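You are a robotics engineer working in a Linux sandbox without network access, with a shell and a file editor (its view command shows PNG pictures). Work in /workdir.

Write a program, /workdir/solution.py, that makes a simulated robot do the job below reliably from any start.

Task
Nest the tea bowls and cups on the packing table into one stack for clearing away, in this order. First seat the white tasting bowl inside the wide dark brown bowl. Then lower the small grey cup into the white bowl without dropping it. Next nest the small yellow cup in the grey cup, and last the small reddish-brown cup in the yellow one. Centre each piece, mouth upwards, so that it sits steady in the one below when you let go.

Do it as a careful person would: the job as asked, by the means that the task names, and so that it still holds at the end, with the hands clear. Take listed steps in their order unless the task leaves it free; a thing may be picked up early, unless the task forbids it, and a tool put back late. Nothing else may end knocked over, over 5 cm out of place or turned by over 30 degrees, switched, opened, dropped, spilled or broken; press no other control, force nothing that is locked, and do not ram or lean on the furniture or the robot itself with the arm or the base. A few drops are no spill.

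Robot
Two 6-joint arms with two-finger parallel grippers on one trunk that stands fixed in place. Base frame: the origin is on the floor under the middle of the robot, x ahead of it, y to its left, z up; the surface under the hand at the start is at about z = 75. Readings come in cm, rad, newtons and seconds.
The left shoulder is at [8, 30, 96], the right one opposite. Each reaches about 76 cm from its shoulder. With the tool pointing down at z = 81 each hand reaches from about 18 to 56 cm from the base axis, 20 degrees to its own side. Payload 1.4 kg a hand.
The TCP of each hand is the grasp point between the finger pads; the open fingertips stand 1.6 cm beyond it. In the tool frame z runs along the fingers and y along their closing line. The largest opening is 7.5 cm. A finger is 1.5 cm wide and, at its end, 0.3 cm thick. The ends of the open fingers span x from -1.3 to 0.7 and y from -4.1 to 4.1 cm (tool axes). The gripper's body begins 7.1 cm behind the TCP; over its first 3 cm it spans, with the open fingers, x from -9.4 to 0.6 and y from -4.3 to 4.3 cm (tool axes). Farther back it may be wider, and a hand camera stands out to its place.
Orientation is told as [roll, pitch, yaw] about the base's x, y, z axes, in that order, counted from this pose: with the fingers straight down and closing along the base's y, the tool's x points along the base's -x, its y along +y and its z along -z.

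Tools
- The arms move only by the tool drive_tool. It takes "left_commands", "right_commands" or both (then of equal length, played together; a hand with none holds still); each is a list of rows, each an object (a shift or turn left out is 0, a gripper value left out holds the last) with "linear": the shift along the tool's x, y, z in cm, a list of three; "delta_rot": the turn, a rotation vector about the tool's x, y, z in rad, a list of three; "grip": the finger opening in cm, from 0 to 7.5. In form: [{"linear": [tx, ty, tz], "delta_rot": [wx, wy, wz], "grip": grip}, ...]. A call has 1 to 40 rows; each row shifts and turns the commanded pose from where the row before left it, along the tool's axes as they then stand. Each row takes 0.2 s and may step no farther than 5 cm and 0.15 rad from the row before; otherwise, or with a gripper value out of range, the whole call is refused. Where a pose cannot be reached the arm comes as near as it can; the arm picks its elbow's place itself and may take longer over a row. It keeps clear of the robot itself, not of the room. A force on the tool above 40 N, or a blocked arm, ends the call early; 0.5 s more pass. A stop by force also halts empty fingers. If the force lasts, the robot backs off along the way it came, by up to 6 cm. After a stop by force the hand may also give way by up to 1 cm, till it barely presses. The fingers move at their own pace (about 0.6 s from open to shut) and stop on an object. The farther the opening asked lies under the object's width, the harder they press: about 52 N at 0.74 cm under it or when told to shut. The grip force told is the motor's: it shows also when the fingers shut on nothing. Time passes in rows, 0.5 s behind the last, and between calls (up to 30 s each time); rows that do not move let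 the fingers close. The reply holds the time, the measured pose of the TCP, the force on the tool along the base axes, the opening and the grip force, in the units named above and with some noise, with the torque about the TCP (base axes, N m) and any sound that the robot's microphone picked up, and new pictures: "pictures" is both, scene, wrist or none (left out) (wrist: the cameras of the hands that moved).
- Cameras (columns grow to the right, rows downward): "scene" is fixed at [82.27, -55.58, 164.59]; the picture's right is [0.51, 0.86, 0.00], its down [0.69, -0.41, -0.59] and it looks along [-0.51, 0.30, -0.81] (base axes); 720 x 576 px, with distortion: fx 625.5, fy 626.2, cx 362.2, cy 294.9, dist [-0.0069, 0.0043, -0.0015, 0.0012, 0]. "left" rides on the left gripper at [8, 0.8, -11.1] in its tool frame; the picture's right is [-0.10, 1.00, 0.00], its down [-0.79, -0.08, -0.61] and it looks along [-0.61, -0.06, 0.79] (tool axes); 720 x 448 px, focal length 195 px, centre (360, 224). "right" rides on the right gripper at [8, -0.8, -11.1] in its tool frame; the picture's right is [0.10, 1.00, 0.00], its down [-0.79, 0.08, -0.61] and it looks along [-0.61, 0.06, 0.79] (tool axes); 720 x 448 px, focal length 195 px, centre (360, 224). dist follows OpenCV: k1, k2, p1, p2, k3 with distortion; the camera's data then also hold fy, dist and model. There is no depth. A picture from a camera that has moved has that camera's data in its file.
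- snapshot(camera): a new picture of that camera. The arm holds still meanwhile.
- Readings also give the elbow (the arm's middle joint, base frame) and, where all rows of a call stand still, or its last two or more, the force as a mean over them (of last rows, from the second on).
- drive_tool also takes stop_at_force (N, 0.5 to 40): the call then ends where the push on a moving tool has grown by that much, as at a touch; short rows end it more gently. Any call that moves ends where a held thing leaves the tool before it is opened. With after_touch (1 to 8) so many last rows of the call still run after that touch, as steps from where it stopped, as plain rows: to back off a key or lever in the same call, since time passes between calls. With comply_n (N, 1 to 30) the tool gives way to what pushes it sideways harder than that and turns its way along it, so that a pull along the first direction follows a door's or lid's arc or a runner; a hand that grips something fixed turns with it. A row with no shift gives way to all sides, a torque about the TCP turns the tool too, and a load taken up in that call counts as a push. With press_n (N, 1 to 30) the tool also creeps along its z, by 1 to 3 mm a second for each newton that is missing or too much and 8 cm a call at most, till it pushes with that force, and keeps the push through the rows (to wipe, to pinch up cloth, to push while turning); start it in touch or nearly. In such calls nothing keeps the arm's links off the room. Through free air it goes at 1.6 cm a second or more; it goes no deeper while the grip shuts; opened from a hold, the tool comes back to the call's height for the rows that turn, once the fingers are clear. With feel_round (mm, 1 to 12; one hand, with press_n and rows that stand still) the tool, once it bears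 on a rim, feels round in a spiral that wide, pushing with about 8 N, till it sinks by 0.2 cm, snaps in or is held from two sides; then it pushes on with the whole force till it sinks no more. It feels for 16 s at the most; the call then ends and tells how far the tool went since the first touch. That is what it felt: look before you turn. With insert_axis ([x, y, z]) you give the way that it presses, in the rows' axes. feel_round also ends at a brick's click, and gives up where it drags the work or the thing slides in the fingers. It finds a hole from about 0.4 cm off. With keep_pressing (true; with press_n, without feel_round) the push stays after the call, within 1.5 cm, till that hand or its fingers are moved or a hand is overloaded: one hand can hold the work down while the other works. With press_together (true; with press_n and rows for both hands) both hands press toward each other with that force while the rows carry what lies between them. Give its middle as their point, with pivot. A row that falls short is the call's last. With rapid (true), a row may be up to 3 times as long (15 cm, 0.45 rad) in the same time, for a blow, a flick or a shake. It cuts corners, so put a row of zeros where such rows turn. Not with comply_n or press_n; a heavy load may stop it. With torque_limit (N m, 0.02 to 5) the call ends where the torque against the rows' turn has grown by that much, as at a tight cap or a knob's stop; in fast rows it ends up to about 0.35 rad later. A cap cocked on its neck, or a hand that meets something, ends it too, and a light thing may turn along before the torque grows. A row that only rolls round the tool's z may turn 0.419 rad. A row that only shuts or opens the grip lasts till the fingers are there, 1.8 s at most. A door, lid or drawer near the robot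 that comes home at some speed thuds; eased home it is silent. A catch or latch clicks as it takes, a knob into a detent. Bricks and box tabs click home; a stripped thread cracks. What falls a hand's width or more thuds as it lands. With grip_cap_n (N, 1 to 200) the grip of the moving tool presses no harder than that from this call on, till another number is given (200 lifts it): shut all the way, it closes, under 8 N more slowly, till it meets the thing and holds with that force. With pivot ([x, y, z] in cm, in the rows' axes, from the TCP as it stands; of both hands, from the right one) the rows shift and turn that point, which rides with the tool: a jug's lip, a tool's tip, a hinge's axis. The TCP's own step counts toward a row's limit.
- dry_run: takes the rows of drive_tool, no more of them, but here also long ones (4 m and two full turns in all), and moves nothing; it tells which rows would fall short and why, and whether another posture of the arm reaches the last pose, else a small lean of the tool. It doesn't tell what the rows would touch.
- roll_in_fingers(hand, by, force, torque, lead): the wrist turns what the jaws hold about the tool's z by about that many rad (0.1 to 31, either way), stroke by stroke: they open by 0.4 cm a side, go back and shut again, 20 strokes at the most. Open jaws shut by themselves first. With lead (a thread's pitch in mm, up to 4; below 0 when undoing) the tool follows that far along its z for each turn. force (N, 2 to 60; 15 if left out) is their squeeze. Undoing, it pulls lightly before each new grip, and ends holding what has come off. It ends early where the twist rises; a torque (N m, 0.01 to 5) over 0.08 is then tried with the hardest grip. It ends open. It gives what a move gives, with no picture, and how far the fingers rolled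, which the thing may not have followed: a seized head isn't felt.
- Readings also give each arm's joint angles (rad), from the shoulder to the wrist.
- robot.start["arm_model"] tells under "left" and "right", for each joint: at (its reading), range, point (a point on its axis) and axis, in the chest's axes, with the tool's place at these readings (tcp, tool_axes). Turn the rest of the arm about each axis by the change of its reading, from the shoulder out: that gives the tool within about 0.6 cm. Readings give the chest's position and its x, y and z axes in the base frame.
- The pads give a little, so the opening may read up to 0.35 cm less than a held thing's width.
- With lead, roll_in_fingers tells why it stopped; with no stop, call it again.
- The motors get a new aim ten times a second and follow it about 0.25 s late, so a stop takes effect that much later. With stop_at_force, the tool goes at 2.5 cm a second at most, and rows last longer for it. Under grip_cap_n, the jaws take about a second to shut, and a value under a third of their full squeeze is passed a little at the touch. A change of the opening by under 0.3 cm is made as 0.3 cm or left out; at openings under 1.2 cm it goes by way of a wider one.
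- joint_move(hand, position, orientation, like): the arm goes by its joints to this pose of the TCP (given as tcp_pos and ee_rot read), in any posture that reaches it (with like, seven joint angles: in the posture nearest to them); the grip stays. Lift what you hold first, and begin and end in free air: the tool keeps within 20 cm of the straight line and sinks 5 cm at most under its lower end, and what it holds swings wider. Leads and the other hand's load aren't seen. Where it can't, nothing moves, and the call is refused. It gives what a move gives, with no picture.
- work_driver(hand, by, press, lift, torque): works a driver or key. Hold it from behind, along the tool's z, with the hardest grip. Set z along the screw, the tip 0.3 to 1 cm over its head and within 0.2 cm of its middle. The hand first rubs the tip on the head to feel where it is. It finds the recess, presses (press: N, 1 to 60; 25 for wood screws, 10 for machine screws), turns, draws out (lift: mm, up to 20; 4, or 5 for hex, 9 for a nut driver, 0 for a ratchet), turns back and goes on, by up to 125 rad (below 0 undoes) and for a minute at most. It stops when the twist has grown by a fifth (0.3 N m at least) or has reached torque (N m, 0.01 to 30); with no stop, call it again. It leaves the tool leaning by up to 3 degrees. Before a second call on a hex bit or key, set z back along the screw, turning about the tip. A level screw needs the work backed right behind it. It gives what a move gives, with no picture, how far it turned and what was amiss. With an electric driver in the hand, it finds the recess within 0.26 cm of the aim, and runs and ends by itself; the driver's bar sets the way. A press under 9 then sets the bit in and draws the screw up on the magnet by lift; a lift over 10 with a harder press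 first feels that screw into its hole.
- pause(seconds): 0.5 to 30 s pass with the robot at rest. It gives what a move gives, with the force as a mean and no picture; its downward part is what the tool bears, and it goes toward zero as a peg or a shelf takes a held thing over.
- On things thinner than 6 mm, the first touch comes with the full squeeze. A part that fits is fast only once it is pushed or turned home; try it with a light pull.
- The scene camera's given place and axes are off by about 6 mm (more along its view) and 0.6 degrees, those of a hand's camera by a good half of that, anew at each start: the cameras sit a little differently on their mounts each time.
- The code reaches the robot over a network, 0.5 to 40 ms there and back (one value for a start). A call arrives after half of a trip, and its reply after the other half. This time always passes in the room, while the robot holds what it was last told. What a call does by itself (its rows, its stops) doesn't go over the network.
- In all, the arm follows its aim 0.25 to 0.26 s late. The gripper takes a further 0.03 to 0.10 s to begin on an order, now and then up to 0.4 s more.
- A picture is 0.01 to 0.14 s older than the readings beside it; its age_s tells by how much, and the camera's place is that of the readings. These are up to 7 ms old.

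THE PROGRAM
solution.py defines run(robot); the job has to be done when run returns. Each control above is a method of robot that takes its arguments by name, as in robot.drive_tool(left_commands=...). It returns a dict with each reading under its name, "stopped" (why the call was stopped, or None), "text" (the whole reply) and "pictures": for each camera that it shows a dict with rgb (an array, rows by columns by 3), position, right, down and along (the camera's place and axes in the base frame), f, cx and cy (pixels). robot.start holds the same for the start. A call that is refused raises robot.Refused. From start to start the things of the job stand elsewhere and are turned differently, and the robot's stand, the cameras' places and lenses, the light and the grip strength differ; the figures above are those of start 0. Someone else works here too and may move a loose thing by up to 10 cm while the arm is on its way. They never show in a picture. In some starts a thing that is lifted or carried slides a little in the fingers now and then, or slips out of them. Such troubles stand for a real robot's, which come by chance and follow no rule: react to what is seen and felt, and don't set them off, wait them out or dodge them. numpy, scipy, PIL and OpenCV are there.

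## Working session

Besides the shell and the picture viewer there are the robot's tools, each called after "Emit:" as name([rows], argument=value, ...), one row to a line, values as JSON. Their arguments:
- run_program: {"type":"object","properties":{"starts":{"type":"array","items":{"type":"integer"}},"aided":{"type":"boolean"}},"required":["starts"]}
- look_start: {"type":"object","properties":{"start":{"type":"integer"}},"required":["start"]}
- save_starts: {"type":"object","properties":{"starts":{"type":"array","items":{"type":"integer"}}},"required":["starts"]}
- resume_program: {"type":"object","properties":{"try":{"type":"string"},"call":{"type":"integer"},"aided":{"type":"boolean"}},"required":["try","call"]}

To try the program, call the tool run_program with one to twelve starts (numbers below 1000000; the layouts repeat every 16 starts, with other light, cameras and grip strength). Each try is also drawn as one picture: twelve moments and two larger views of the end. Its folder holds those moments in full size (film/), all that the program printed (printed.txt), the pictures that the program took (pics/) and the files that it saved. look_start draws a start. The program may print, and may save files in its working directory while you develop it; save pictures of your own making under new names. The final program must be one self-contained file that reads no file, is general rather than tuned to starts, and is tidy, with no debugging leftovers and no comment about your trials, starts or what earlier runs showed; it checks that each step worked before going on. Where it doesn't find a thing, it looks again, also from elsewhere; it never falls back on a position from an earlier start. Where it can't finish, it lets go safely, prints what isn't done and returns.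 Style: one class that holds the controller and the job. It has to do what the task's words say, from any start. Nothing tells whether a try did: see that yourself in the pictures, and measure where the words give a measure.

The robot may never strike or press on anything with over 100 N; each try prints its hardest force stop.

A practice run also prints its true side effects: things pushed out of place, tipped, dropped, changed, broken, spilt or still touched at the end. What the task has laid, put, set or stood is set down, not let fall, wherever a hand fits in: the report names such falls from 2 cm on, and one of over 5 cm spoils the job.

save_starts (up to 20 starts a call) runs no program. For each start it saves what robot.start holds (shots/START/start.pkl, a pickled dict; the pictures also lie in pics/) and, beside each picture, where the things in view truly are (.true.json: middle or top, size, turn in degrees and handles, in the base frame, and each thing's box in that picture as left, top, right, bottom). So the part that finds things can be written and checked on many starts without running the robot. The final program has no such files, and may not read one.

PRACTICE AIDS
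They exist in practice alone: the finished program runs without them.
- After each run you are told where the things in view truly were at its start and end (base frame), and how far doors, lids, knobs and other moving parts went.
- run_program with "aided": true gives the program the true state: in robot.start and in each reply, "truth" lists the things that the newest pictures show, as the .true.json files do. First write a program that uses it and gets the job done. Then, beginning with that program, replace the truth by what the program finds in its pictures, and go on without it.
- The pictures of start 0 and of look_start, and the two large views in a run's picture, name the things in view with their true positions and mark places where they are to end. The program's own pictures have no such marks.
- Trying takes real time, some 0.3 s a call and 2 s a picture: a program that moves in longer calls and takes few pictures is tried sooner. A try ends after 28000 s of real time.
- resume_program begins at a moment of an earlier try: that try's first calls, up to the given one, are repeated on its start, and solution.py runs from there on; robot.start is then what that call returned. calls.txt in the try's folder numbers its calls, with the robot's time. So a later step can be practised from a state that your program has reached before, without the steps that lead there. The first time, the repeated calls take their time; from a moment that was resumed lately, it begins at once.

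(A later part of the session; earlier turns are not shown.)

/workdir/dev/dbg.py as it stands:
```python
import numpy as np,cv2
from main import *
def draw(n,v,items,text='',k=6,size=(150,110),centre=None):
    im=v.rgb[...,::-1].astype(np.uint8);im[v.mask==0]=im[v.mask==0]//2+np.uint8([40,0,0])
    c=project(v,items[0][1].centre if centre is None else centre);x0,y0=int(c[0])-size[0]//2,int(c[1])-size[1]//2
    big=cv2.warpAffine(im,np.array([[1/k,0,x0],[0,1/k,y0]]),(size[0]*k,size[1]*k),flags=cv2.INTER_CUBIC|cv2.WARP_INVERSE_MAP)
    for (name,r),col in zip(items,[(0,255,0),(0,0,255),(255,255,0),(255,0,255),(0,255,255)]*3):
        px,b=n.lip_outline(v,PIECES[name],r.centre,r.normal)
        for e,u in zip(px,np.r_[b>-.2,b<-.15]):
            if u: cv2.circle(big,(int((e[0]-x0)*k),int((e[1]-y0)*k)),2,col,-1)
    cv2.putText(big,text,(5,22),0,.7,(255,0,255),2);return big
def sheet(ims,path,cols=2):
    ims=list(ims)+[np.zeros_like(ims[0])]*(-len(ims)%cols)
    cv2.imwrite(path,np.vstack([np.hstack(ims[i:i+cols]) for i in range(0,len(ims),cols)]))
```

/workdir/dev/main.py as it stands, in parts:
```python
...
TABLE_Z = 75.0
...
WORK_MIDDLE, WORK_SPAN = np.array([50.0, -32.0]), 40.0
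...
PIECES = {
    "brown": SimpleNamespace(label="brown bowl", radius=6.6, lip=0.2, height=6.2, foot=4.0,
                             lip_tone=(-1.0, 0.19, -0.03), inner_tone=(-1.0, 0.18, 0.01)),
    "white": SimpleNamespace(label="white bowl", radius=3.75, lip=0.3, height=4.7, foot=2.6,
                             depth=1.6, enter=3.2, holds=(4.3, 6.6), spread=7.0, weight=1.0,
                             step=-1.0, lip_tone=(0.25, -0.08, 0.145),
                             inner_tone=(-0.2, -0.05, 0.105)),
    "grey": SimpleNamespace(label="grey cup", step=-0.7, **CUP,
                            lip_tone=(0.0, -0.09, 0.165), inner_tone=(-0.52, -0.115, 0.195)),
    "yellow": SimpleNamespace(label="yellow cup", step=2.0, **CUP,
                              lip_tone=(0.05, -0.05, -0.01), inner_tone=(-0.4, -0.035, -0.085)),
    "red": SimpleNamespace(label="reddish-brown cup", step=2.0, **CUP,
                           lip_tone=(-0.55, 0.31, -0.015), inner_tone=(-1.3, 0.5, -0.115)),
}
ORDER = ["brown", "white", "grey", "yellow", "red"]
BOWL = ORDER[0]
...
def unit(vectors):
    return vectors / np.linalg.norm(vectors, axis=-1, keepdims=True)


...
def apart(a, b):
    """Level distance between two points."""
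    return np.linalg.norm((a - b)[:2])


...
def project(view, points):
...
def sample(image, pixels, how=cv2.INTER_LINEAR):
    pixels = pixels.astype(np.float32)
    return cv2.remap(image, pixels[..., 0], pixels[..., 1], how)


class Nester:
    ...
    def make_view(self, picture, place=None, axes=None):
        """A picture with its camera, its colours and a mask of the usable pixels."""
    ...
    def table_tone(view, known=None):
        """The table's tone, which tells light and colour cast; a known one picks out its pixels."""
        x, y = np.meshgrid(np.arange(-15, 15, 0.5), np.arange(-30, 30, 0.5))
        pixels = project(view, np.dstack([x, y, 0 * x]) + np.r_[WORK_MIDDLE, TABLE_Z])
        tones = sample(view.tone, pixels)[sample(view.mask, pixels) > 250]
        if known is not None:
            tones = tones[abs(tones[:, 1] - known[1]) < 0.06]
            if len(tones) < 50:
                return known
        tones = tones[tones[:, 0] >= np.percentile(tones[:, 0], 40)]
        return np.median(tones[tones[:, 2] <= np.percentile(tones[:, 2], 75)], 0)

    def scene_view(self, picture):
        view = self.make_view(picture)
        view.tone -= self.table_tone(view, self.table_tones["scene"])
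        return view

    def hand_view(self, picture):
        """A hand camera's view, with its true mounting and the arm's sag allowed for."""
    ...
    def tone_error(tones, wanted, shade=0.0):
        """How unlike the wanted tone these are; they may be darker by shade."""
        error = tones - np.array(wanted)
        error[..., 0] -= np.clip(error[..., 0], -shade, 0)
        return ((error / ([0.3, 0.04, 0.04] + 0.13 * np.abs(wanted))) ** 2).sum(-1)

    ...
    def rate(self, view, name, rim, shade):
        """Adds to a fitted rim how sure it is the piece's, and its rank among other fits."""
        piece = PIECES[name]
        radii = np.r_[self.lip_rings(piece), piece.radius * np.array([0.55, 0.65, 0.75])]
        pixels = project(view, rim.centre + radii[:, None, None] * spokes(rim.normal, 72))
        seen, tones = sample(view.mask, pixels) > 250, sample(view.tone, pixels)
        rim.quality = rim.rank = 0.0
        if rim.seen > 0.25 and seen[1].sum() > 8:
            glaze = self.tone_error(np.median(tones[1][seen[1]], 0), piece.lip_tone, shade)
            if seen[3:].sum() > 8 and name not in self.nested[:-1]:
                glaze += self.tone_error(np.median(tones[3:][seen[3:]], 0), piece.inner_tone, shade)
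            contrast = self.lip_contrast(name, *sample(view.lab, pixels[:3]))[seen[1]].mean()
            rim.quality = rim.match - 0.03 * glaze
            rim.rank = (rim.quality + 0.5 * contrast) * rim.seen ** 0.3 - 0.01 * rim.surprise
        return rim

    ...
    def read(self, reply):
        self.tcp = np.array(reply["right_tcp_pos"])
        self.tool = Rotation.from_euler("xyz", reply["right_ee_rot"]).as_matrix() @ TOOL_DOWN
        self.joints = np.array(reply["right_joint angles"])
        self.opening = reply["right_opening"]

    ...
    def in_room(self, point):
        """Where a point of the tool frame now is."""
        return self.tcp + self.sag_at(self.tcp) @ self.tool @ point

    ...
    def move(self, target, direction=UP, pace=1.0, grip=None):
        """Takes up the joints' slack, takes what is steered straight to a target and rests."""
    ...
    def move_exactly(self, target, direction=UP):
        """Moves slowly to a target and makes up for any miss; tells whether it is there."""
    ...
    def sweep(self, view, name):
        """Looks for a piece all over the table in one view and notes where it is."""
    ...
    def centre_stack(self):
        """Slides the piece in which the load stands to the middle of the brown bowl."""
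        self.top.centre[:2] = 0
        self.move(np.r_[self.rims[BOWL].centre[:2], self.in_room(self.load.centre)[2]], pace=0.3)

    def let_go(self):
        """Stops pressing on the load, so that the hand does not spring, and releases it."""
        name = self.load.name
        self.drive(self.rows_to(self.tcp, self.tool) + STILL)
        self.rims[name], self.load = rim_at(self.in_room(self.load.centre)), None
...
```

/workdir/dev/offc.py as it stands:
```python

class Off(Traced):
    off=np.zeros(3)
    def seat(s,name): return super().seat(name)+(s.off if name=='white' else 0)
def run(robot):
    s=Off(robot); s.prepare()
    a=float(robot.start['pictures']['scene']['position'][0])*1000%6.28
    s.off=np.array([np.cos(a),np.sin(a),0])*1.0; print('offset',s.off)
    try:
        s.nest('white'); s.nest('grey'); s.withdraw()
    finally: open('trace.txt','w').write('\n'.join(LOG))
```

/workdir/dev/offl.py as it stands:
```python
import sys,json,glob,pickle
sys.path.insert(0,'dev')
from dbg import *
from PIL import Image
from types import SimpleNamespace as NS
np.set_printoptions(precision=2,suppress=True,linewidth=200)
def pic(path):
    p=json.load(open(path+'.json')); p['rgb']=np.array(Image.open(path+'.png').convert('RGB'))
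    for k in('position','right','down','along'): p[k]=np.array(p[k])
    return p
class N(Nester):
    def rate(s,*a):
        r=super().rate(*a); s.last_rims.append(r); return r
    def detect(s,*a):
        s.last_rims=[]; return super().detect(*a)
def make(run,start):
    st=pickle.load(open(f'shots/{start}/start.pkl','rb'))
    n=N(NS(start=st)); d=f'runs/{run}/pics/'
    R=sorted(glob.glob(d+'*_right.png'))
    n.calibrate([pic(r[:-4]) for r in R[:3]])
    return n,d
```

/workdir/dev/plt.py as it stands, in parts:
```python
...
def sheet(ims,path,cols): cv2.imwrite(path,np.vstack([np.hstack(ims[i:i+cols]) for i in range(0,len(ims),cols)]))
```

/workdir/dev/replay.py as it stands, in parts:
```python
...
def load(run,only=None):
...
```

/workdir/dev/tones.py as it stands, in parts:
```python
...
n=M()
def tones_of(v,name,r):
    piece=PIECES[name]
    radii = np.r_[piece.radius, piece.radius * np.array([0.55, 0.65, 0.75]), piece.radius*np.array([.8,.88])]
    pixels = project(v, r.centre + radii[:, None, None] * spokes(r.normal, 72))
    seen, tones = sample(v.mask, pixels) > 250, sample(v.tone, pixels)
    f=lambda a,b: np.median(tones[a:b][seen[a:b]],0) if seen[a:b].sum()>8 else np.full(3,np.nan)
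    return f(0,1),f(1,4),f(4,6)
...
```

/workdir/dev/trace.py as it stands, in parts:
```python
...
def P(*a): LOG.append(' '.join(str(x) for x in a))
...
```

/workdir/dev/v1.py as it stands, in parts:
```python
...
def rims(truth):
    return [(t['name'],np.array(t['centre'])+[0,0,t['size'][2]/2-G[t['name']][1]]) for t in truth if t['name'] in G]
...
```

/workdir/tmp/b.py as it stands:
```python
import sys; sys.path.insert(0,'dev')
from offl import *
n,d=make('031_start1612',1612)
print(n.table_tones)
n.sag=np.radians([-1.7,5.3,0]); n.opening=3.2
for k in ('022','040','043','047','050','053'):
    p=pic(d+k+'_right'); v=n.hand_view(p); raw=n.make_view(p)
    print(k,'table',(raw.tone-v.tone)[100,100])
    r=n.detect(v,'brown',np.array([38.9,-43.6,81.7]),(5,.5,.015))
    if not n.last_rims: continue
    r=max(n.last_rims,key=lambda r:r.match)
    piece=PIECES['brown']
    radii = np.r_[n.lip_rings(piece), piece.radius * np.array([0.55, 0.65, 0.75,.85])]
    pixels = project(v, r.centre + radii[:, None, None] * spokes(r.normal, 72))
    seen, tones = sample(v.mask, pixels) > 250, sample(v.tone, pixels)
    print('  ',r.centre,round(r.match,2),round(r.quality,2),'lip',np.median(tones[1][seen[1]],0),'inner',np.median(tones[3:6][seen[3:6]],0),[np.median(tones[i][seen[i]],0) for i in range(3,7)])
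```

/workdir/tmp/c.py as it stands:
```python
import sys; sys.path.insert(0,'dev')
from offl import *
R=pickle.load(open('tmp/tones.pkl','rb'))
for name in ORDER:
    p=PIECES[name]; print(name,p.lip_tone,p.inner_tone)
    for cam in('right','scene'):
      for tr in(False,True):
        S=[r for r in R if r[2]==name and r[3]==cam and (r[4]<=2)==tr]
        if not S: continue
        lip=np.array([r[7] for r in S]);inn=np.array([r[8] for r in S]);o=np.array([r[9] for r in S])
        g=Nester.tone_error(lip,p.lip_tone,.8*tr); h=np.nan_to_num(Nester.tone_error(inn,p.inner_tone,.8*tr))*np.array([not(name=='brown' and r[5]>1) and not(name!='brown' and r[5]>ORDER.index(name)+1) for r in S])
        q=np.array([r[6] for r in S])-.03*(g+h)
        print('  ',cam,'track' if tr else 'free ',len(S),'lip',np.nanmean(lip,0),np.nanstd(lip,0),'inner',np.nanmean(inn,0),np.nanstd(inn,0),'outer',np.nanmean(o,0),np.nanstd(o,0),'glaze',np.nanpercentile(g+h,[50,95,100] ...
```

```bash
cd /workdir; cat > dev/tscene.py <<'E'
import sys; sys.path.insert(0,'dev')
from offl import *
from tones import tones_of
import os
from multiprocessing import Pool
def job(s):
    st=pickle.load(open(f'shots/{s}/start.pkl','rb')); n=N(NS(start=st))
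    T=json.load(open(f'shots/{s}/pics/000_scene.true.json'))['things']
    v=n.scene_view(st['pictures']['scene']); out=[]
    for name in ORDER:
        ok=n.sweep(v,name); rims=n.last_rims
        tn={'brown':'slop bowl','white':'tasting bowl'}.get(name,'tea cup')
        c=[np.array(t['centre']) for t in T if t['name']==tn]
        if not ok: out.append((s,name,None,max([r.quality for r in rims],default=0),None,None,None)); continue
        r=max((r for r in rims if r.quality>.5),key=lambda r:r.rank)
        d=min(apart(r.centre,x) for x in c)
        wrong=max([q.quality for q in rims if apart(q.centre,r.centre)>3],default=-9)
        out.append((s,name,d,r.quality,wrong,*tones_of(v,name,r)[:2]))
    return out
if __name__=='__main__':
    with Pool(2) as P: R=sum(P.map(job,sorted(map(int,os.listdir('shots'))),1),[])
    for name in ORDER:
        S=[r for r in R if r[1]==name and r[2] is not None]
        print(name,len(S),'missed',[(r[0],round(r[3],2)) for r in R if r[1]==name and r[2] is None],'far',[(r[0],round(r[2],1)) for r in S if r[2]>3])
        print('   q',np.percentile([r[3] for r in S],[0,5,50]),'wrong',np.percentile([r[4] for r in S],[95,100]),'lip',np.mean([r[5] for r in S],0),np.std([r[5] for r in S],0),'inner',np.mean([r[6] for r in S],0),np.std([r[6] for r in S],0))
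E
time python3 dev/tscene.py
```

```text
brown 73 missed [(59, np.float64(0.49))] far [(5, np.float64(3.7)), (33, np.float64(3.6))]
   q [0.53 0.56 0.66] wrong [0.02 0.28] lip [-1.06  0.19 -0.01] [0.09 0.02 0.02] inner [-1.22  0.21  0.  ] [0.11 0.02 0.02]
white 74 missed [] far []
   q [0.72 0.79 0.88] wrong [0.29 0.33] lip [ 0.26 -0.09  0.15] [0.05 0.02 0.02] inner [-0.24 -0.05  0.12] [0.05 0.01 0.01]
grey 74 missed [] far []
   q [0.75 0.8  0.89] wrong [0.38 0.53] lip [ 0.02 -0.1   0.18] [0.04 0.01 0.01] inner [-0.57 -0.12  0.21] [0.07 0.01 0.01]
yellow 72 missed [(57, np.float64(0.48)), (1608, np.float64(0.48))] far [(5, np.float64(4.0)), (33, np.float64(4.1)), (52, np.float64(3.5))]
   q [0.58 0.62 0.76] wrong [-0.13 -0.04] lip [ 0.07 -0.05  0.01] [0.06 0.01 0.02] inner [-0.49 -0.03 -0.09] [0.07 0.01 0.01]
red 74 missed [] far [(5, np.float64(3.2)), (33, np.float64(3.0))]
   q [0.73 0.84 0.93] wrong [-0.66  0.47] lip [-0.55  0.32  0.  ] [0.04 0.01 0.01] inner [-1.35  0.5  -0.09] [0.08 0.04 0.04]
real	2m12.810s
user	4m17.818s
sys	0m2.974s
```

```bash
cd /workdir; cp dev/main.py dev/main_v5.py; python3 - <<'E'
s=open('dev/main.py').read()
def R(a,b):
    global s
    assert s.count(a)==1,a
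    s=s.replace(a,b)
R("lip_tone=(-1.0, 0.19, -0.03), inner_tone=(-1.0, 0.18, 0.01)","lip_tone=(-1.15, 0.18, 0.0), inner_tone=(-1.3, 0.17, 0.03)")
R("lip_tone=(0.25, -0.08, 0.145)","lip_tone=(0.25, -0.09, 0.165)")
R("inner_tone=(-0.2, -0.05, 0.105)","inner_tone=(-0.28, -0.05, 0.13)")
R("lip_tone=(0.0, -0.09, 0.165), inner_tone=(-0.52, -0.115, 0.195)","lip_tone=(0.03, -0.11, 0.19), inner_tone=(-0.57, -0.125, 0.215)")
R("lip_tone=(0.05, -0.05, -0.01), inner_tone=(-0.4, -0.035, -0.085)","lip_tone=(0.11, -0.06, 0.015), inner_tone=(-0.44, -0.035, -0.085)")
R("lip_tone=(-0.55, 0.31, -0.015), inner_tone=(-1.3, 0.5, -0.115)","lip_tone=(-0.54, 0.33, 0.0), inner_tone=(-1.36, 0.51, -0.1)")
R("if seen[3:].sum() > 8 and name not in self.nested[:-1]:","if seen[3:].sum() > 8 and name != BOWL:")
R('''"""Adds to a fitted rim how sure it is the piece's, and its rank among other fits."""''','''"""Adds to a fitted rim how sure it is the piece's, and its rank among other fits.

        The brown bowl is told by its lip alone, since other pieces come to stand inside it.
        """''')
open('dev/main.py','w').write(s)
E
sed -i "s/not(name=='brown' and r\[5\]>1)/not(name=='brown')/" tmp/c.py; python3 tmp/c.py | sed 's/ lip .*glaze/ glaze/'; python3 tmp/b.py | cut -c1-110; python3 dev/tscene.py; awk 'length>100' dev/main.py
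```

```text
brown (-1.15, 0.18, 0.0) (-1.3, 0.17, 0.03)
   right free  251 glaze [ 0.59  3.82 10.3 ] q [0.39 0.6  0.64]
   right track 187 glaze [0.82 3.62 9.61] q [0.48 0.53 0.61]
   scene free  14 glaze [0.8  2.95 2.99] q [0.53 0.54 0.56]
white (0.25, -0.09, 0.165) (-0.28, -0.05, 0.13)
   right free  60 glaze [0.26 0.99 1.65] q [0.77 0.79 0.81]
   right track 248 glaze [0.15 1.18 7.  ] q [0.69 0.71 0.75]
grey (0.03, -0.11, 0.19) (-0.57, -0.125, 0.215)
   right free  68 glaze [0.19 0.98 5.61] q [0.62 0.67 0.71]
   right track 227 glaze [0.17 0.93 5.61] q [0.42 0.48 0.58]
yellow (0.11, -0.06, 0.015) (-0.44, -0.035, -0.085)
   right free  62 glaze [0.28 1.63 2.45] q [0.81 0.82 0.83]
   right track 197 glaze [0.4  1.95 7.18] q [0.55 0.55 0.62]
red (-0.54, 0.33, 0.0) (-1.36, 0.51, -0.1)
   right free  59 glaze [0.21 4.63 6.42] q [0.77 0.79 0.82]
   right track 133 glaze [0.51 2.1  8.81] q [0.63 0.67 0.75]
{'scene': array([ 5.06,  0.08, -0.16], dtype=float32), 'right': array([ 5.19,  0.08, -0.17], dtype=float32)}
022 table [ 5.09  0.09 -0.2 ]
   [ 38.9  -43.58  81.76] 0.61 0.6 lip [-1.23  0.22  0.  ] inner [-0.94  0.13  0.07] [array([-0.88,  0.12,  0.
040 table [ 5.06  0.1  -0.2 ]
   [ 38.88 -43.6   81.75] 0.83 0.74 lip [-1.08  0.11  0.05] inner [-1.32  0.07  0.1 ] [array([-0.46, -0.03,  0
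043 table [ 5.13  0.09 -0.2 ]
   [ 38.91 -43.42  81.74] 0.81 0.73 lip [-1.09  0.12  0.06] inner [-1.32  0.08  0.1 ] [array([-0.45, -0.04,  0
047 table [ 5.09  0.1  -0.21]
   [ 38.82 -43.59  81.74] 0.98 0.76 lip [-0.92  0.09  0.09] inner [-1.3   0.09  0.1 ] [array([-0.12, -0.06,  0
050 table [ 5.11  0.09 -0.2 ]
053 table [ 5.11  0.09 -0.2 ]
   [ 38.86 -43.51  81.62] 0.81 0.73 lip [-1.1   0.11  0.05] inner [-1.34  0.08  0.09] [array([-0.46, -0.04,  0
brown 73 missed [(59, np.float64(0.5))] far [(5, np.float64(3.7)), (33, np.float64(3.6))]
   q [0.56 0.58 0.68] wrong [0.07 0.26] lip [-1.06  0.19 -0.01] [0.09 0.02 0.02] inner [-1.22  0.21  0.  ] [0.1  0.02 0.02]
white 74 missed [] far []
   q [0.7  0.79 0.88] wrong [0.32 0.47] lip [ 0.26 -0.09  0.15] [0.05 0.02 0.02] inner [-0.24 -0.05  0.12] [0.05 0.01 0.01]
grey 74 missed [] far []
   q [0.76 0.8  0.9 ] wrong [0.24 0.46] lip [ 0.02 -0.1   0.18] [0.04 0.01 0.01] inner [-0.57 -0.12  0.21] [0.07 0.01 0.01]
yellow 73 missed [(1608, np.float64(0.48))] far [(5, np.float64(4.0)), (33, np.float64(4.1)), (52, np.float64(3.4))]
   q [0.52 0.59 0.76] wrong [-0.12  0.16] lip [ 0.07 -0.05  0.01] [0.06 0.01 0.02] inner [-0.49 -0.03 -0.09] [0.07 0.01 0.01]
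red 74 missed [] far [(5, np.float64(3.2)), (33, np.float64(3.0))]
   q [0.73 0.86 0.94] wrong [-0.71  0.04] lip [-0.55  0.32  0.  ] [0.04 0.01 0.01] inner [-1.35  0.5  -0.09] [0.08 0.04 0.04]
```

```bash
cd /workdir; cat >> tmp/c.py <<'E'
print()
for r in R:
    p=PIECES[r[2]]; tr=r[4]<=2
    g=Nester.tone_error(r[7].copy(),p.lip_tone,.8*tr)+(0 if r[2]=='brown' else np.nan_to_num(Nester.tone_error(r[8].copy(),p.inner_tone,.8*tr)))
    q=r[6]-.03*g
    if q<(.5 if tr else .6) or g>7: print(r[:6],round(r[6],2),round(q,2),r[7],r[8])
E
python3 tmp/c.py | sed -n '/^$/,$p'; for s in 1601 1602 1608; do grep -A14 "SETDOWN" runs/031_start$s/trace.txt | tail -16 | cut -c1-220; echo; done
```

```text
('runs/010_start11', 23, 'grey', 'right', 1.0, 1) 0.46 0.44 [ 0.05 -0.08  0.17] [-0.86 -0.11  0.21]
('runs/010_start13', 25, 'grey', 'right', 1.0, 1) 0.5 0.48 [-0.03 -0.08  0.17] [-0.95 -0.1   0.19]
('runs/010_start13', 32, 'grey', 'right', 1.0, 1) 0.51 0.49 [-0.29 -0.08  0.16] [-0.95 -0.11  0.2 ]
('runs/010_start15', 23, 'grey', 'right', 1.0, 1) 0.45 0.42 [-0.06 -0.08  0.16] [-0.9 -0.1  0.2]
('runs/010_start18', 32, 'yellow', 'right', 1.0, 1) 0.84 0.63 [-0.22  0.03 -0.02] [-0.83  0.04 -0.08]
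('runs/010_start5', 25, 'grey', 'right', 1.0, 1) 0.51 0.48 [-0.12 -0.08  0.16] [-0.86 -0.1   0.2 ]
('runs/012_start5', 4, 'brown', 'right', 5.0, 1) 0.6 0.6 [-1.09  0.19 -0.  ] [-1.13  0.16  0.05]
('runs/012_start5', 13, 'brown', 'scene', 40.0, 2) 0.62 0.53 [-1.29  0.13  0.06] [-1.31  0.11  0.07]
('runs/012_start5', 26, 'brown', 'scene', 40.0, 3) 0.65 0.57 [-1.25  0.13  0.06] [-1.33  0.11  0.07]
('runs/019_start40', 3, 'brown', 'right', 5.0, 1) 0.7 0.39 [-1.23  0.31 -0.1 ] [-1.1   0.24 -0.02]
('runs/019_start40', 4, 'brown', 'right', 1.0, 1) 0.76 0.48 [-1.03  0.27 -0.11] [-1.09  0.23 -0.02]
('runs/019_start40', 27, 'red', 'right', 1.0, 4) 0.88 0.63 [-0.65  0.38 -0.08] [-1.52  0.54 -0.2 ]
('runs/022_start47012', 13, 'brown', 'right', 40.0, 1) 0.74 0.6 [-0.91  0.08  0.06] [-1.5   0.09  0.09]
('runs/029_start40', 3, 'brown', 'right', 5.0, 1) 0.71 0.43 [-1.23  0.3  -0.09] [-1.09  0.24 -0.02]
('runs/029_start40', 4, 'brown', 'right', 1.0, 1) 0.78 0.5 [-1.02  0.28 -0.1 ] [-1.09  0.24 -0.02]
('runs/029_start40', 35, 'red', 'right', 1.0, 4) 0.91 0.64 [-0.68  0.38 -0.09] [-1.5   0.54 -0.2 ]
('runs/029_start40', 37, 'yellow', 'right', 0.8, 4) 0.84 0.63 [-0.04  0.02 -0.02] [-0.64  0.04 -0.13]
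--
SETDOWN True [-0.21  0.2   0.05] F [ 0.1 -1.5  3.5]
  t=144.0 n=7 pt=[ 41.88 -38.17  79.76] lag=[-0.1  -0.11 -0.27] lean=18 F=[ 2.9 -2.  -1.2] op=3.66
      move [-0.11  0.64  0.  ] err [ 0.2  -0.13  0.12] tilt [-0.5  0.2]
  t=145.2 n=3 pt=[ 41.87 -38.19  79.72] lag=[-0.01 -0.02 -0.04] lean=18 F=[ 3.3 -0.9 -0.6] op=3.66
  t=146.3 grip 1.6 -> 1.65 pt=[ 41.69 -38.22  78.38]
  t=149.2 n=12 pt=[ 41.4  -38.14  85.89] lag=[-0.43  0.2  -0.63] lean=17 F=[ 0.   1.2 -2.8] op=1.65
      move [0.   0.   7.62] err [-0.29  0.08 -0.11] tilt [ 0.4 -0.1]
RELEASE [[41.6, -38.0], [41.3, -37.4], [41.5, -37.8]] [[41.6, -38.0], [41.3, -37.4], [41.5, -37.8]]
  t=150.7 n=5 pt=[ 41.76 -37.97  86.07] lag=[-0.44 -0.   -0.11] lean=17 F=[-1.2 -0.3 -0.6] op=1.65
      move [0.28 0.09 0.11] err [0.07 0.07 0.07] tilt [-0.2 -0. ]
   TRUE [('tasti', [41.6, -38.0, 77.9], 0), ('slop ', [41.3, -37.4, 78.1], 0), ('tea c', [41.5, -37.8, 77.8], 0), ('tea c', [42.6, -50.4, 76.7], 0), ('tea c', [55.8, -46.8, 76.7], 0)]
   #21 see brown [ 41.75 -37.73  81.45] d=[0.07 0.31 0.01] n=[-0.1 -0. ] q=0.76 seen=0.88 sag=[-1.2  2.6]
   #22 see grey [ 41.96 -38.18  79.56] d=[ 0.21 -0.45 -0.04] n=[-1.5  0.2] q=0.82 seen=1.00 sag=[-1.3  2.7]
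SEATED grey True
  t=154.1 n=13 pt=[ 34.8  -31.99  96.41] lag=[-0.22 -0.04 -0.56] lean=17 F=[ 0.7 -1.2 -2.1] op=1.65

--
SETDOWN True [-0.06  0.13 -0.09] F [-1.7  0.5  2.6]
  t=115.2 n=10 pt=[ 40.73 -36.02  79.05] lag=[ 0.08 -0.03 -0.28] lean=18 F=[ 2.5 -0.9 -0.6] op=3.81
      move [-1.13  0.14  0.  ] err [ 0.55 -0.06  0.14] tilt [-1.  -0.1]
  t=116.3 n=3 pt=[ 40.71 -36.03  79.04] lag=[-0.01 -0.02 -0.01] lean=18 F=[ 3.  -0.3 -0.1] op=3.81
  t=117.2 grip 1.6 -> 1.59 pt=[ 40.7  -36.11  78.02]
  t=120.3 n=13 pt=[ 40.52 -36.06  85.88] lag=[-0.33  0.14 -0.62] lean=17 F=[-0.9  1.2 -1.5] op=1.59
      move [0.   0.   7.98] err [-0.18  0.05 -0.12] tilt [ 0.4 -0.3]
RELEASE [[40.7, -36.2], [40.0, -36.0], [40.4, -36.2]] [[40.7, -36.2], [40.0, -36.0], [40.5, -36.2]]
  t=122.1 n=6 pt=[ 40.17 -35.98  86.03] lag=[-0.03 -0.06 -0.22] lean=17 F=[3.3 0.1 0.2] op=1.59
      move [-0.34  0.11  0.12] err [-0.   -0.03  0.03] tilt [0.2 0.2]
   TRUE [('tasti', [40.7, -36.2, 77.9], 0), ('slop ', [40.0, -36.0, 78.1], 0), ('tea c', [40.5, -36.2, 77.8], 0), ('tea c', [38.4, -52.8, 76.7], 0), ('tea c', [57.1, -46.3, 76.7], 0)]
   #16 see brown [ 40.17 -35.91  80.68] d=[-0.01  0.04  0.03] n=[ 0.4 -0. ] q=0.75 seen=0.89 sag=[ 0.1 -1.4]
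   #17 see grey [ 40.68 -36.08  78.95] d=[ 0.47 -0.16 -0.08] n=[-0.7 -0.1] q=0.78 seen=1.00 sag=[ 0.1 -1.8]
SEATED grey True
  t=125.4 n=12 pt=[ 34.96 -32.12  96.53] lag=[-0.04 -0.19 -0.43] lean=17 F=[ 0.  -0.7 -2.4] op=1.59

--
SETDOWN True [ 0.01 -0.16 -0.16] F [-0.2 -0.1  3.6]
  t=107.3 n=9 pt=[ 48.53 -37.38  79.26] lag=[ 0.31 -0.28 -0.29] lean=23 F=[ 4.3 -1.9 -1.3] op=3.89
      move [-0.88  0.48  0.  ] err [ 0.52 -0.18  0.06] tilt [-0.7  0.3]
  t=108.5 n=3 pt=[ 48.53 -37.46  79.24] lag=[ 0.   -0.08 -0.02] lean=23 F=[-0.8  0.5 -0.2] op=3.89
  t=109.6 grip 1.6 -> 1.6 pt=[ 48.52 -37.5   78.46]
  t=113.2 n=15 pt=[ 48.47 -37.61  85.49] lag=[-0.01 -0.12 -0.21] lean=16 F=[-2.6 -0.7 -1.1] op=1.6
      move [0.   0.   7.54] err [-0.05 -0.11 -0.51] tilt [0.8 0.2]
RELEASE [[48.3, -37.4], [47.7, -37.1], [48.0, -37.3]] [[48.3, -37.4], [47.7, -37.1], [48.1, -37.3]]
  t=115.2 n=7 pt=[ 48.24 -37.29  85.92] lag=[ 0.17 -0.32 -0.37] lean=17 F=[ 4.6 -1.4 -0.4] op=1.6
      move [-0.45  0.42  0.51] err [ 0.23 -0.09 -0.08] tilt [0.2 0.1]
   TRUE [('tasti', [48.3, -37.4, 77.9], 0), ('slop ', [47.7, -37.1, 78.1], 0), ('tea c', [48.1, -37.3, 77.8], 0), ('tea c', [43.8, -50.5, 76.7], 0), ('tea c', [61.3, -44.9, 76.7], 0)]
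   #13 see brown [ 47.98 -37.14  80.97] d=[-0.03  0.06 -0.03] n=[0.3 0. ] q=0.64 seen=0.89 sag=[-0.3  1.1]
   #14 see grey [ 48.33 -37.34  79.25] d=[ 0.31 -0.21 -0.08] n=[-0.7  0.1] q=0.77 seen=1.00 sag=[-0.2  0.9]
SEATED grey True
  t=118.9 n=14 pt=[ 34.96 -32.11  96.34] lag=[ 0.45 -0.2  -0.02] lean=17 F=[ 3.2 -1.3  0.7] op=1.6
```

```bash
cd /workdir; cat > tmp/d.py <<'E'
import sys; sys.path.insert(0,'dev')
from offl import *
n,d=make('029_start40',40)
print(n.table_tones)
ims=[]
for f in sorted(glob.glob(d+'*_right.png'))[:16]:
    p=pic(f[:-4]); n.opening=5.3; v=n.hand_view(p); raw=n.make_view(p)
    print(f[-13:],(raw.tone-v.tone)[100,100])
    ims.append(cv2.resize(p['rgb'][...,::-1],None,fx=.66,fy=.66))
sheet([ims[i] for i in(0,2,4,6,7,9)],'tmp/s.png',3)
E
python3 tmp/d.py
```

```text
{'scene': array([ 5.19,  0.13, -0.21], dtype=float32), 'right': array([ 5.43,  0.04, -0.17], dtype=float32)}
000_right.png [ 5.52  0.   -0.13]
003_right.png [ 5.5   0.02 -0.15]
005_right.png [ 5.39  0.08 -0.2 ]
007_right.png [ 5.37  0.08 -0.2 ]
010_right.png [ 5.43  0.07 -0.2 ]
013_right.png [ 5.38  0.08 -0.2 ]
020_right.png [ 5.5   0.01 -0.14]
022_right.png [ 5.5   0.01 -0.14]
025_right.png [ 5.41  0.07 -0.18]
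034_right.png [ 5.44  0.06 -0.18]
039_right.png [ 5.48  0.03 -0.16]
042_right.png [ 5.48  0.03 -0.16]
045_right.png [ 5.36  0.09 -0.19]
047_right.png [ 5.36  0.08 -0.18]
050_right.png [ 5.3   0.08 -0.18]
061_right.png [ 5.45  0.05 -0.18]
```

View /workdir/tmp/s.png

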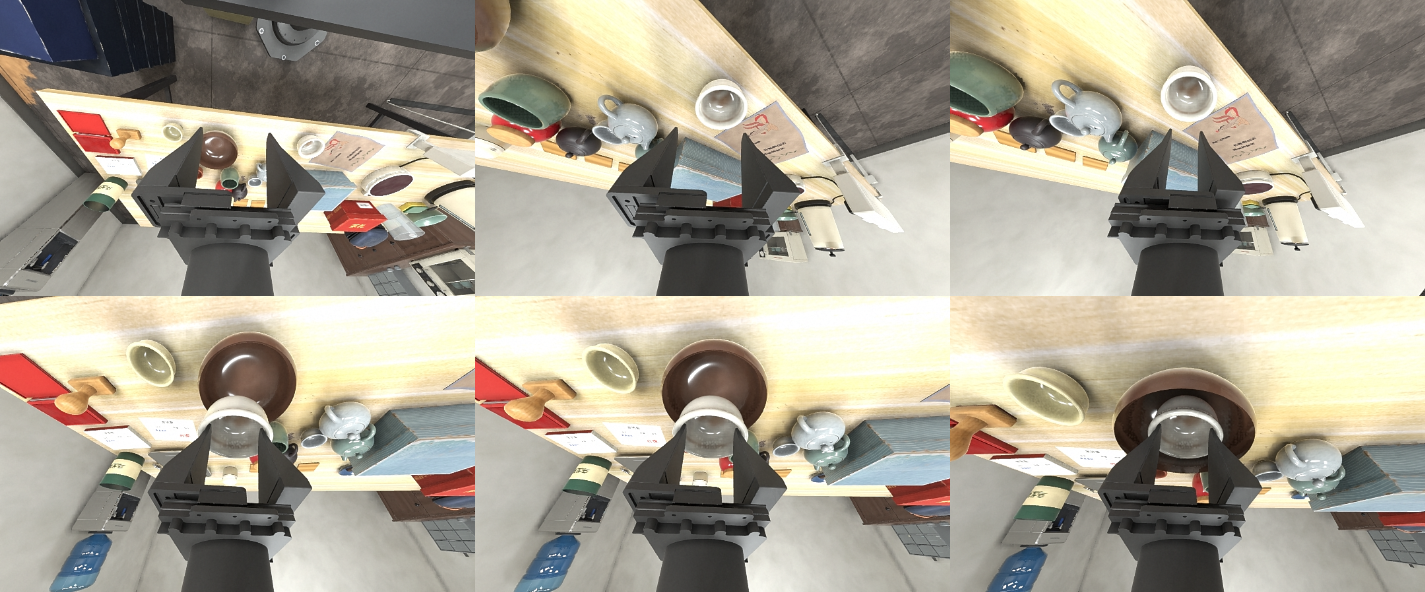

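```bash
cd /workdir; cat > tmp/e.py <<'E'
import sys; sys.path.insert(0,'dev')
from offl import *
import os
out=[]
def tt(view,clip):
    x, y = np.meshgrid(np.arange(-15, 15, 0.5), np.arange(-30, 30, 0.5))
    pixels = project(view, np.dstack([x, y, 0 * x]) + np.r_[WORK_MIDDLE, TABLE_Z])
    m=(sample(view.mask, pixels) > 250)
    tones = sample(view.tone, pixels)[m]; top=sample(view.rgb,pixels)[m].max(1)
    keep=tones[:, 0] >= np.percentile(tones[:, 0], 40); tones,top=tones[keep],top[keep]
    keep=tones[:, 2] <= np.percentile(tones[:, 2], 75); tones,top=tones[keep],top[keep]
    return np.median(tones,0),(top>clip).mean()
for s in sorted(map(int,os.listdir('shots'))):
    st=pickle.load(open(f'shots/{s}/start.pkl','rb')); n=N(NS(start=st))
    out.append((s,*[np.r_[tt(n.make_view(st['pictures'][c]),250)] for c in('scene','right')]))
for i in(1,2):
    for o in sorted(out,key=lambda o:-o[i][0])[:6]+sorted(out,key=lambda o:o[i][0])[:3]: print(o[0],o[i])
    print(np.mean([o[i] for o in out],0),np.std([o[i] for o in out],0))
n,d=make('029_start40',40)
for k in('000','020','025'):
    v=n.make_view(pic(d+k+'_right'))
    x, y = np.meshgrid(np.arange(-15, 15, 0.5), np.arange(-30, 30, 0.5))
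    pixels = project(v, np.dstack([x, y, 0 * x]) + np.r_[WORK_MIDDLE, TABLE_Z])
    m=(sample(v.mask, pixels) > 250); t=sample(v.tone,pixels)[m]; top=sample(v.rgb,pixels)[m].max(1)
    w=(t[:,2]<-.1)&(t[:,1]<.2)&(t[:,1]>-.05)
    print(k,[(lo,int((w&(top>=lo)&(top<hi)).sum()),np.median(t[w&(top>=lo)&(top<hi)],0)) for lo,hi in((150,200),(200,230),(230,245),(245,252),(252,256))])
E
python3 tmp/e.py
```

```text
0 [ 5.41  0.01 -0.16  0.14]
30 [ 5.34  0.11 -0.16  0.2 ]
44 [ 5.33  0.07 -0.12  0.  ]
3 [ 5.32  0.13 -0.22  0.17]
25 [ 5.32  0.06 -0.08  0.03]
21 [ 5.31  0.09 -0.11  0.  ]
35 [ 5.02  0.15 -0.2   0.  ]
28 [ 5.04  0.1  -0.14  0.  ]
49 [ 5.05  0.13 -0.2   0.  ]
[ 5.2   0.1  -0.17  0.01] [0.08 0.04 0.03 0.04]
18 [ 5.43  0.05 -0.17  0.49]
40 [ 5.43  0.04 -0.17  0.47]
31 [ 5.43  0.06 -0.15  0.44]
0 [ 5.42  0.04 -0.16  0.31]
44 [ 5.4   0.06 -0.16  0.36]
22 [ 5.37  0.11 -0.19  0.3 ]
50 [ 4.99  0.09 -0.14  0.  ]
35 [ 5.01  0.1  -0.16  0.  ]
15 [ 5.03  0.1  -0.15  0.  ]
[ 5.22  0.09 -0.18  0.08] [0.1  0.04 0.04 0.15]
000 [(150, 405, array([ 5.11,  0.07, -0.21], dtype=float32)), (200, 439, array([ 5.29,  0.08, -0.21], dtype=float32)), (230, 387, array([ 5.36,  0.09, -0.23], dtype=float32)), (245, 266, array([ 5.45,  0.06, -0.18], dtype=float32)), (252, 1072, array([ 5.5 ,  0.  , -0.16], dtype=float32))]
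020 [(150, 407, array([ 5.11,  0.07, -0.24], dtype=float32)), (200, 371, array([ 5.29,  0.09, -0.23], dtype=float32)), (230, 356, array([ 5.38,  0.09, -0.19], dtype=float32)), (245, 316, array([ 5.44,  0.07, -0.19], dtype=float32)), (252, 1227, array([ 5.49,  0.01, -0.17], dtype=float32))]
025 [(150, 652, array([ 5.08,  0.08, -0.23], dtype=float32)), (200, 879, array([ 5.29,  0.09, -0.19], dtype=float32)), (230, 498, array([ 5.38,  0.09, -0.21], dtype=float32)), (245, 331, array([ 5.44,  0.07, -0.2 ], dtype=float32)), (252, 528, array([ 5.49,  0.03, -0.17], dtype=float32))]
```

```bash
cd /workdir; python3 - <<'E'
s=open('dev/main.py').read()
def R(a,b):
    global s
    assert s.count(a)==1,a
    s=s.replace(a,b)
R("""        tones = sample(view.tone, pixels)[sample(view.mask, pixels) > 250]
""","""        overexposed = sample(view.rgb, pixels).max(2) > 250
        tones = sample(view.tone, pixels)[(sample(view.mask, pixels) > 250) & ~overexposed]
""")
open('dev/main.py','w').write(s)
E
python3 dev/tones.py; python3 tmp/c.py | sed 's/outer .*glaze/ glaze/'; python3 dev/tscene.py
```

```text
1506
brown (-1.15, 0.18, 0.0) (-1.3, 0.17, 0.03)
   right free  251 lip [-1.21  0.18  0.  ] [0.13 0.04 0.03] inner [-1.37  0.11  0.06] [0.18 0.04 0.03]  glaze [0.55 3.04 5.26] q [0.6  0.61 0.65]
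   right track 187 lip [-1.37  0.21 -0.01] [0.14 0.03 0.02] inner [-1.21  0.08  0.08] [0.16 0.07 0.03]  glaze [0.66 2.44 3.55] q [0.55 0.59 0.64]
   scene free  14 lip [-1.13  0.15  0.02] [0.14 0.02 0.02] inner [-1.22  0.08  0.06] [0.1  0.05 0.03]  glaze [0.8  2.95 3.  ] q [0.53 0.54 0.55]
white (0.25, -0.09, 0.165) (-0.28, -0.05, 0.13)
   right free  60 lip [ 0.26 -0.09  0.19] [0.05 0.01 0.02] inner [-0.33 -0.05  0.14] [0.08 0.01 0.01]  glaze [0.27 1.39 2.06] q [0.77 0.79 0.81]
   right track 248 lip [ 0.09 -0.08  0.17] [0.11 0.01 0.02] inner [-0.58 -0.05  0.14] [0.21 0.01 0.01]  glaze [0.16 0.77 2.17] q [0.71 0.72 0.75]
grey (0.03, -0.11, 0.19) (-0.57, -0.125, 0.215)
   right free  68 lip [ 0.07 -0.12  0.21] [0.08 0.   0.01] inner [-0.57 -0.13  0.23] [0.1  0.   0.01]  glaze [0.22 1.26 1.72] q [0.62 0.67 0.71]
   right track 227 lip [-0.21 -0.11  0.21] [0.23 0.01 0.01] inner [-0.84 -0.12  0.22] [0.26 0.01 0.01]  glaze [0.15 0.7  1.87] q [0.42 0.48 0.59]
yellow (0.11, -0.06, 0.015) (-0.44, -0.035, -0.085)
   right free  62 lip [ 0.18 -0.07  0.02] [0.04 0.02 0.03] inner [-0.38 -0.04 -0.09] [0.06 0.01 0.01]  glaze [0.28 4.18 4.79] q [0.79 0.79 0.8 ]
   right track 197 lip [-0.05 -0.05  0.02] [0.19 0.01 0.02] inner [-0.69 -0.03 -0.07] [0.23 0.01 0.02]  glaze [0.38 1.87 6.12] q [0.55 0.55 0.63]
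red (-0.54, 0.33, 0.0) (-1.36, 0.51, -0.1)
   right free  59 lip [-0.51  0.34  0.01] [0.06 0.01 0.01] inner [-1.36  0.51 -0.1 ] [0.07 0.01 0.01]  glaze [0.19 0.68 1.24] q [0.82 0.83 0.86]
   right track 133 lip [-0.81  0.35  0.02] [0.27 0.02 0.01] inner [-1.68  0.52 -0.1 ] [0.24 0.02 0.02]  glaze [0.5  1.58 2.69] q [0.72 0.73 0.76]

('runs/010_start11', 23, 'grey', 'right', 1.0, 1) 0.46 0.44 [ 0.05 -0.08  0.17] [-0.86 -0.11  0.21]
('runs/010_start13', 25, 'grey', 'right', 1.0, 1) 0.5 0.48 [-0.03 -0.08  0.17] [-0.95 -0.1   0.19]
('runs/010_start13', 32, 'grey', 'right', 1.0, 1) 0.51 0.49 [-0.29 -0.08  0.16] [-0.95 -0.11  0.2 ]
('runs/010_start15', 23, 'grey', 'right', 1.0, 1) 0.45 0.42 [-0.06 -0.08  0.16] [-0.9 -0.1  0.2]
('runs/010_start5', 25, 'grey', 'right', 1.0, 1) 0.51 0.48 [-0.12 -0.08  0.16] [-0.86 -0.1   0.2 ]
('runs/012_start5', 4, 'brown', 'right', 5.0, 1) 0.6 0.6 [-1.09  0.19 -0.  ] [-1.13  0.16  0.05]
('runs/012_start5', 13, 'brown', 'scene', 40.0, 2) 0.62 0.53 [-1.29  0.13  0.06] [-1.31  0.11  0.07]
('runs/012_start5', 26, 'brown', 'scene', 40.0, 3) 0.65 0.57 [-1.25  0.13  0.06] [-1.33  0.11  0.07]
('runs/022_start47012', 13, 'brown', 'right', 40.0, 1) 0.74 0.6 [-0.91  0.08  0.06] [-1.5   0.09  0.09]
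brown 73 missed [(59, np.float64(0.5))] far [(5, np.float64(3.7)), (33, np.float64(3.6))]
   q [0.56 0.58 0.68] wrong [0.07 0.26] lip [-1.06  0.19 -0.01] [0.09 0.02 0.02] inner [-1.22  0.21  0.  ] [0.11 0.02 0.02]
white 74 missed [] far []
   q [0.73 0.79 0.88] wrong [0.32 0.47] lip [ 0.26 -0.09  0.15] [0.04 0.02 0.02] inner [-0.24 -0.05  0.12] [0.05 0.01 0.01]
grey 74 missed [] far []
   q [0.76 0.8  0.9 ] wrong [0.24 0.47] lip [ 0.02 -0.1   0.18] [0.04 0.01 0.01] inner [-0.57 -0.12  0.21] [0.07 0.01 0.01]
yellow 73 missed [(1608, np.float64(0.48))] far [(5, np.float64(4.0)), (33, np.float64(4.1)), (52, np.float64(3.4))]
   q [0.52 0.59 0.76] wrong [-0.12  0.16] lip [ 0.07 -0.05  0.01] [0.06 0.01 0.02] inner [-0.48 -0.03 -0.09] [0.07 0.01 0.01]
red 74 missed [] far [(5, np.float64(3.2)), (33, np.float64(3.0))]
   q [0.73 0.86 0.94] wrong [-0.71  0.04] lip [-0.55  0.32  0.  ] [0.04 0.01 0.01] inner [-1.34  0.5  -0.09] [0.08 0.04 0.04]
```

```bash
cd /workdir; python3 - <<'E'
s=open('dev/main.py').read()
def R(a,b):
    global s
    assert s.count(a)==1,a
    s=s.replace(a,b)
R('''        """Slides the piece in which the load stands to the middle of the brown bowl."""
        self.top.centre[:2] = 0
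        self.move(np.r_[self.rims[BOWL].centre[:2], self.in_room(self.load.centre)[2]], pace=0.3)
''','''        """Slides the piece in which the load stands to the middle of the brown bowl.

        The load goes a little past the middle, for the play that it has in that piece.
        """
        place = self.rims[BOWL].centre[:2] - 0.25 * unit(self.top.centre[:2])
        self.top.centre[:2] = 0
        self.move_exactly(np.r_[place, self.in_room(self.load.centre)[2]])
''')
open('dev/main.py','w').write(s)
E
awk 'length>100' dev/main.py; cat dev/main.py dev/trace.py dev/offc.py > solution.py; sed -n 445,480p dev/main.py
```

```text
    def carried(self):
        """The point and axis that are steered, in the tool frame: the load's or the fingers'."""
        if self.load:
            return self.load.centre, self.load.normal
        return FINGERTIPS, np.array([-np.sin(GRIP_LEAN), 0, -np.cos(GRIP_LEAN)])

    def posture_for(self, target, direction=UP):
        """The posture that puts what is steered on a target, leaning out for reach, or None."""
        point, axis = self.carried()
        heading = self.heading(target)
        wanted = align(heading @ TOOL_DOWN @ axis, direction) @ heading @ TOOL_DOWN
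        for lean in np.arange(0, MAX_LEAN, 0.015):
            tool = turn(-lean * heading[:, 1]) @ wanted
            tcp = target - tool @ point
            joints = self.posture(tcp, self.sag_at(tcp).T @ tool)
            if joints is not None and tilt(-tool[:, 2]) < MAX_LEAN + tilt(direction):
                return joints
        return None

    def rows_to(self, tcp, tool, pace=4.0, length=0.0):
        """Rows that take the aim straight to a pose; over a given length they ease in and out."""
        start, axes = self.aim
        self.aim = tcp, tool
        shift, twist = tcp - start, turn_of(axes.T @ tool)
        least = max(np.linalg.norm(shift), 30 * np.linalg.norm(twist))
        shares = np.ones(1 + int(least / pace))
        if length:
            shares = np.zeros(0)
            while shares.sum() < max(least, length):
                count = np.arange(len(shares) + 1)
                shares = np.minimum(np.minimum(0.5 * 2.0 ** count, 0.15 * 2.5 ** count[::-1]), pace)
        shares /= shares.sum()
        return [{"linear": ((axes @ turn(twist * done)).T @ shift * share).tolist(),
                 "delta_rot": (twist * share).tolist()}
                for share, done in zip(shares, np.cumsum(shares) - shares)]
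```

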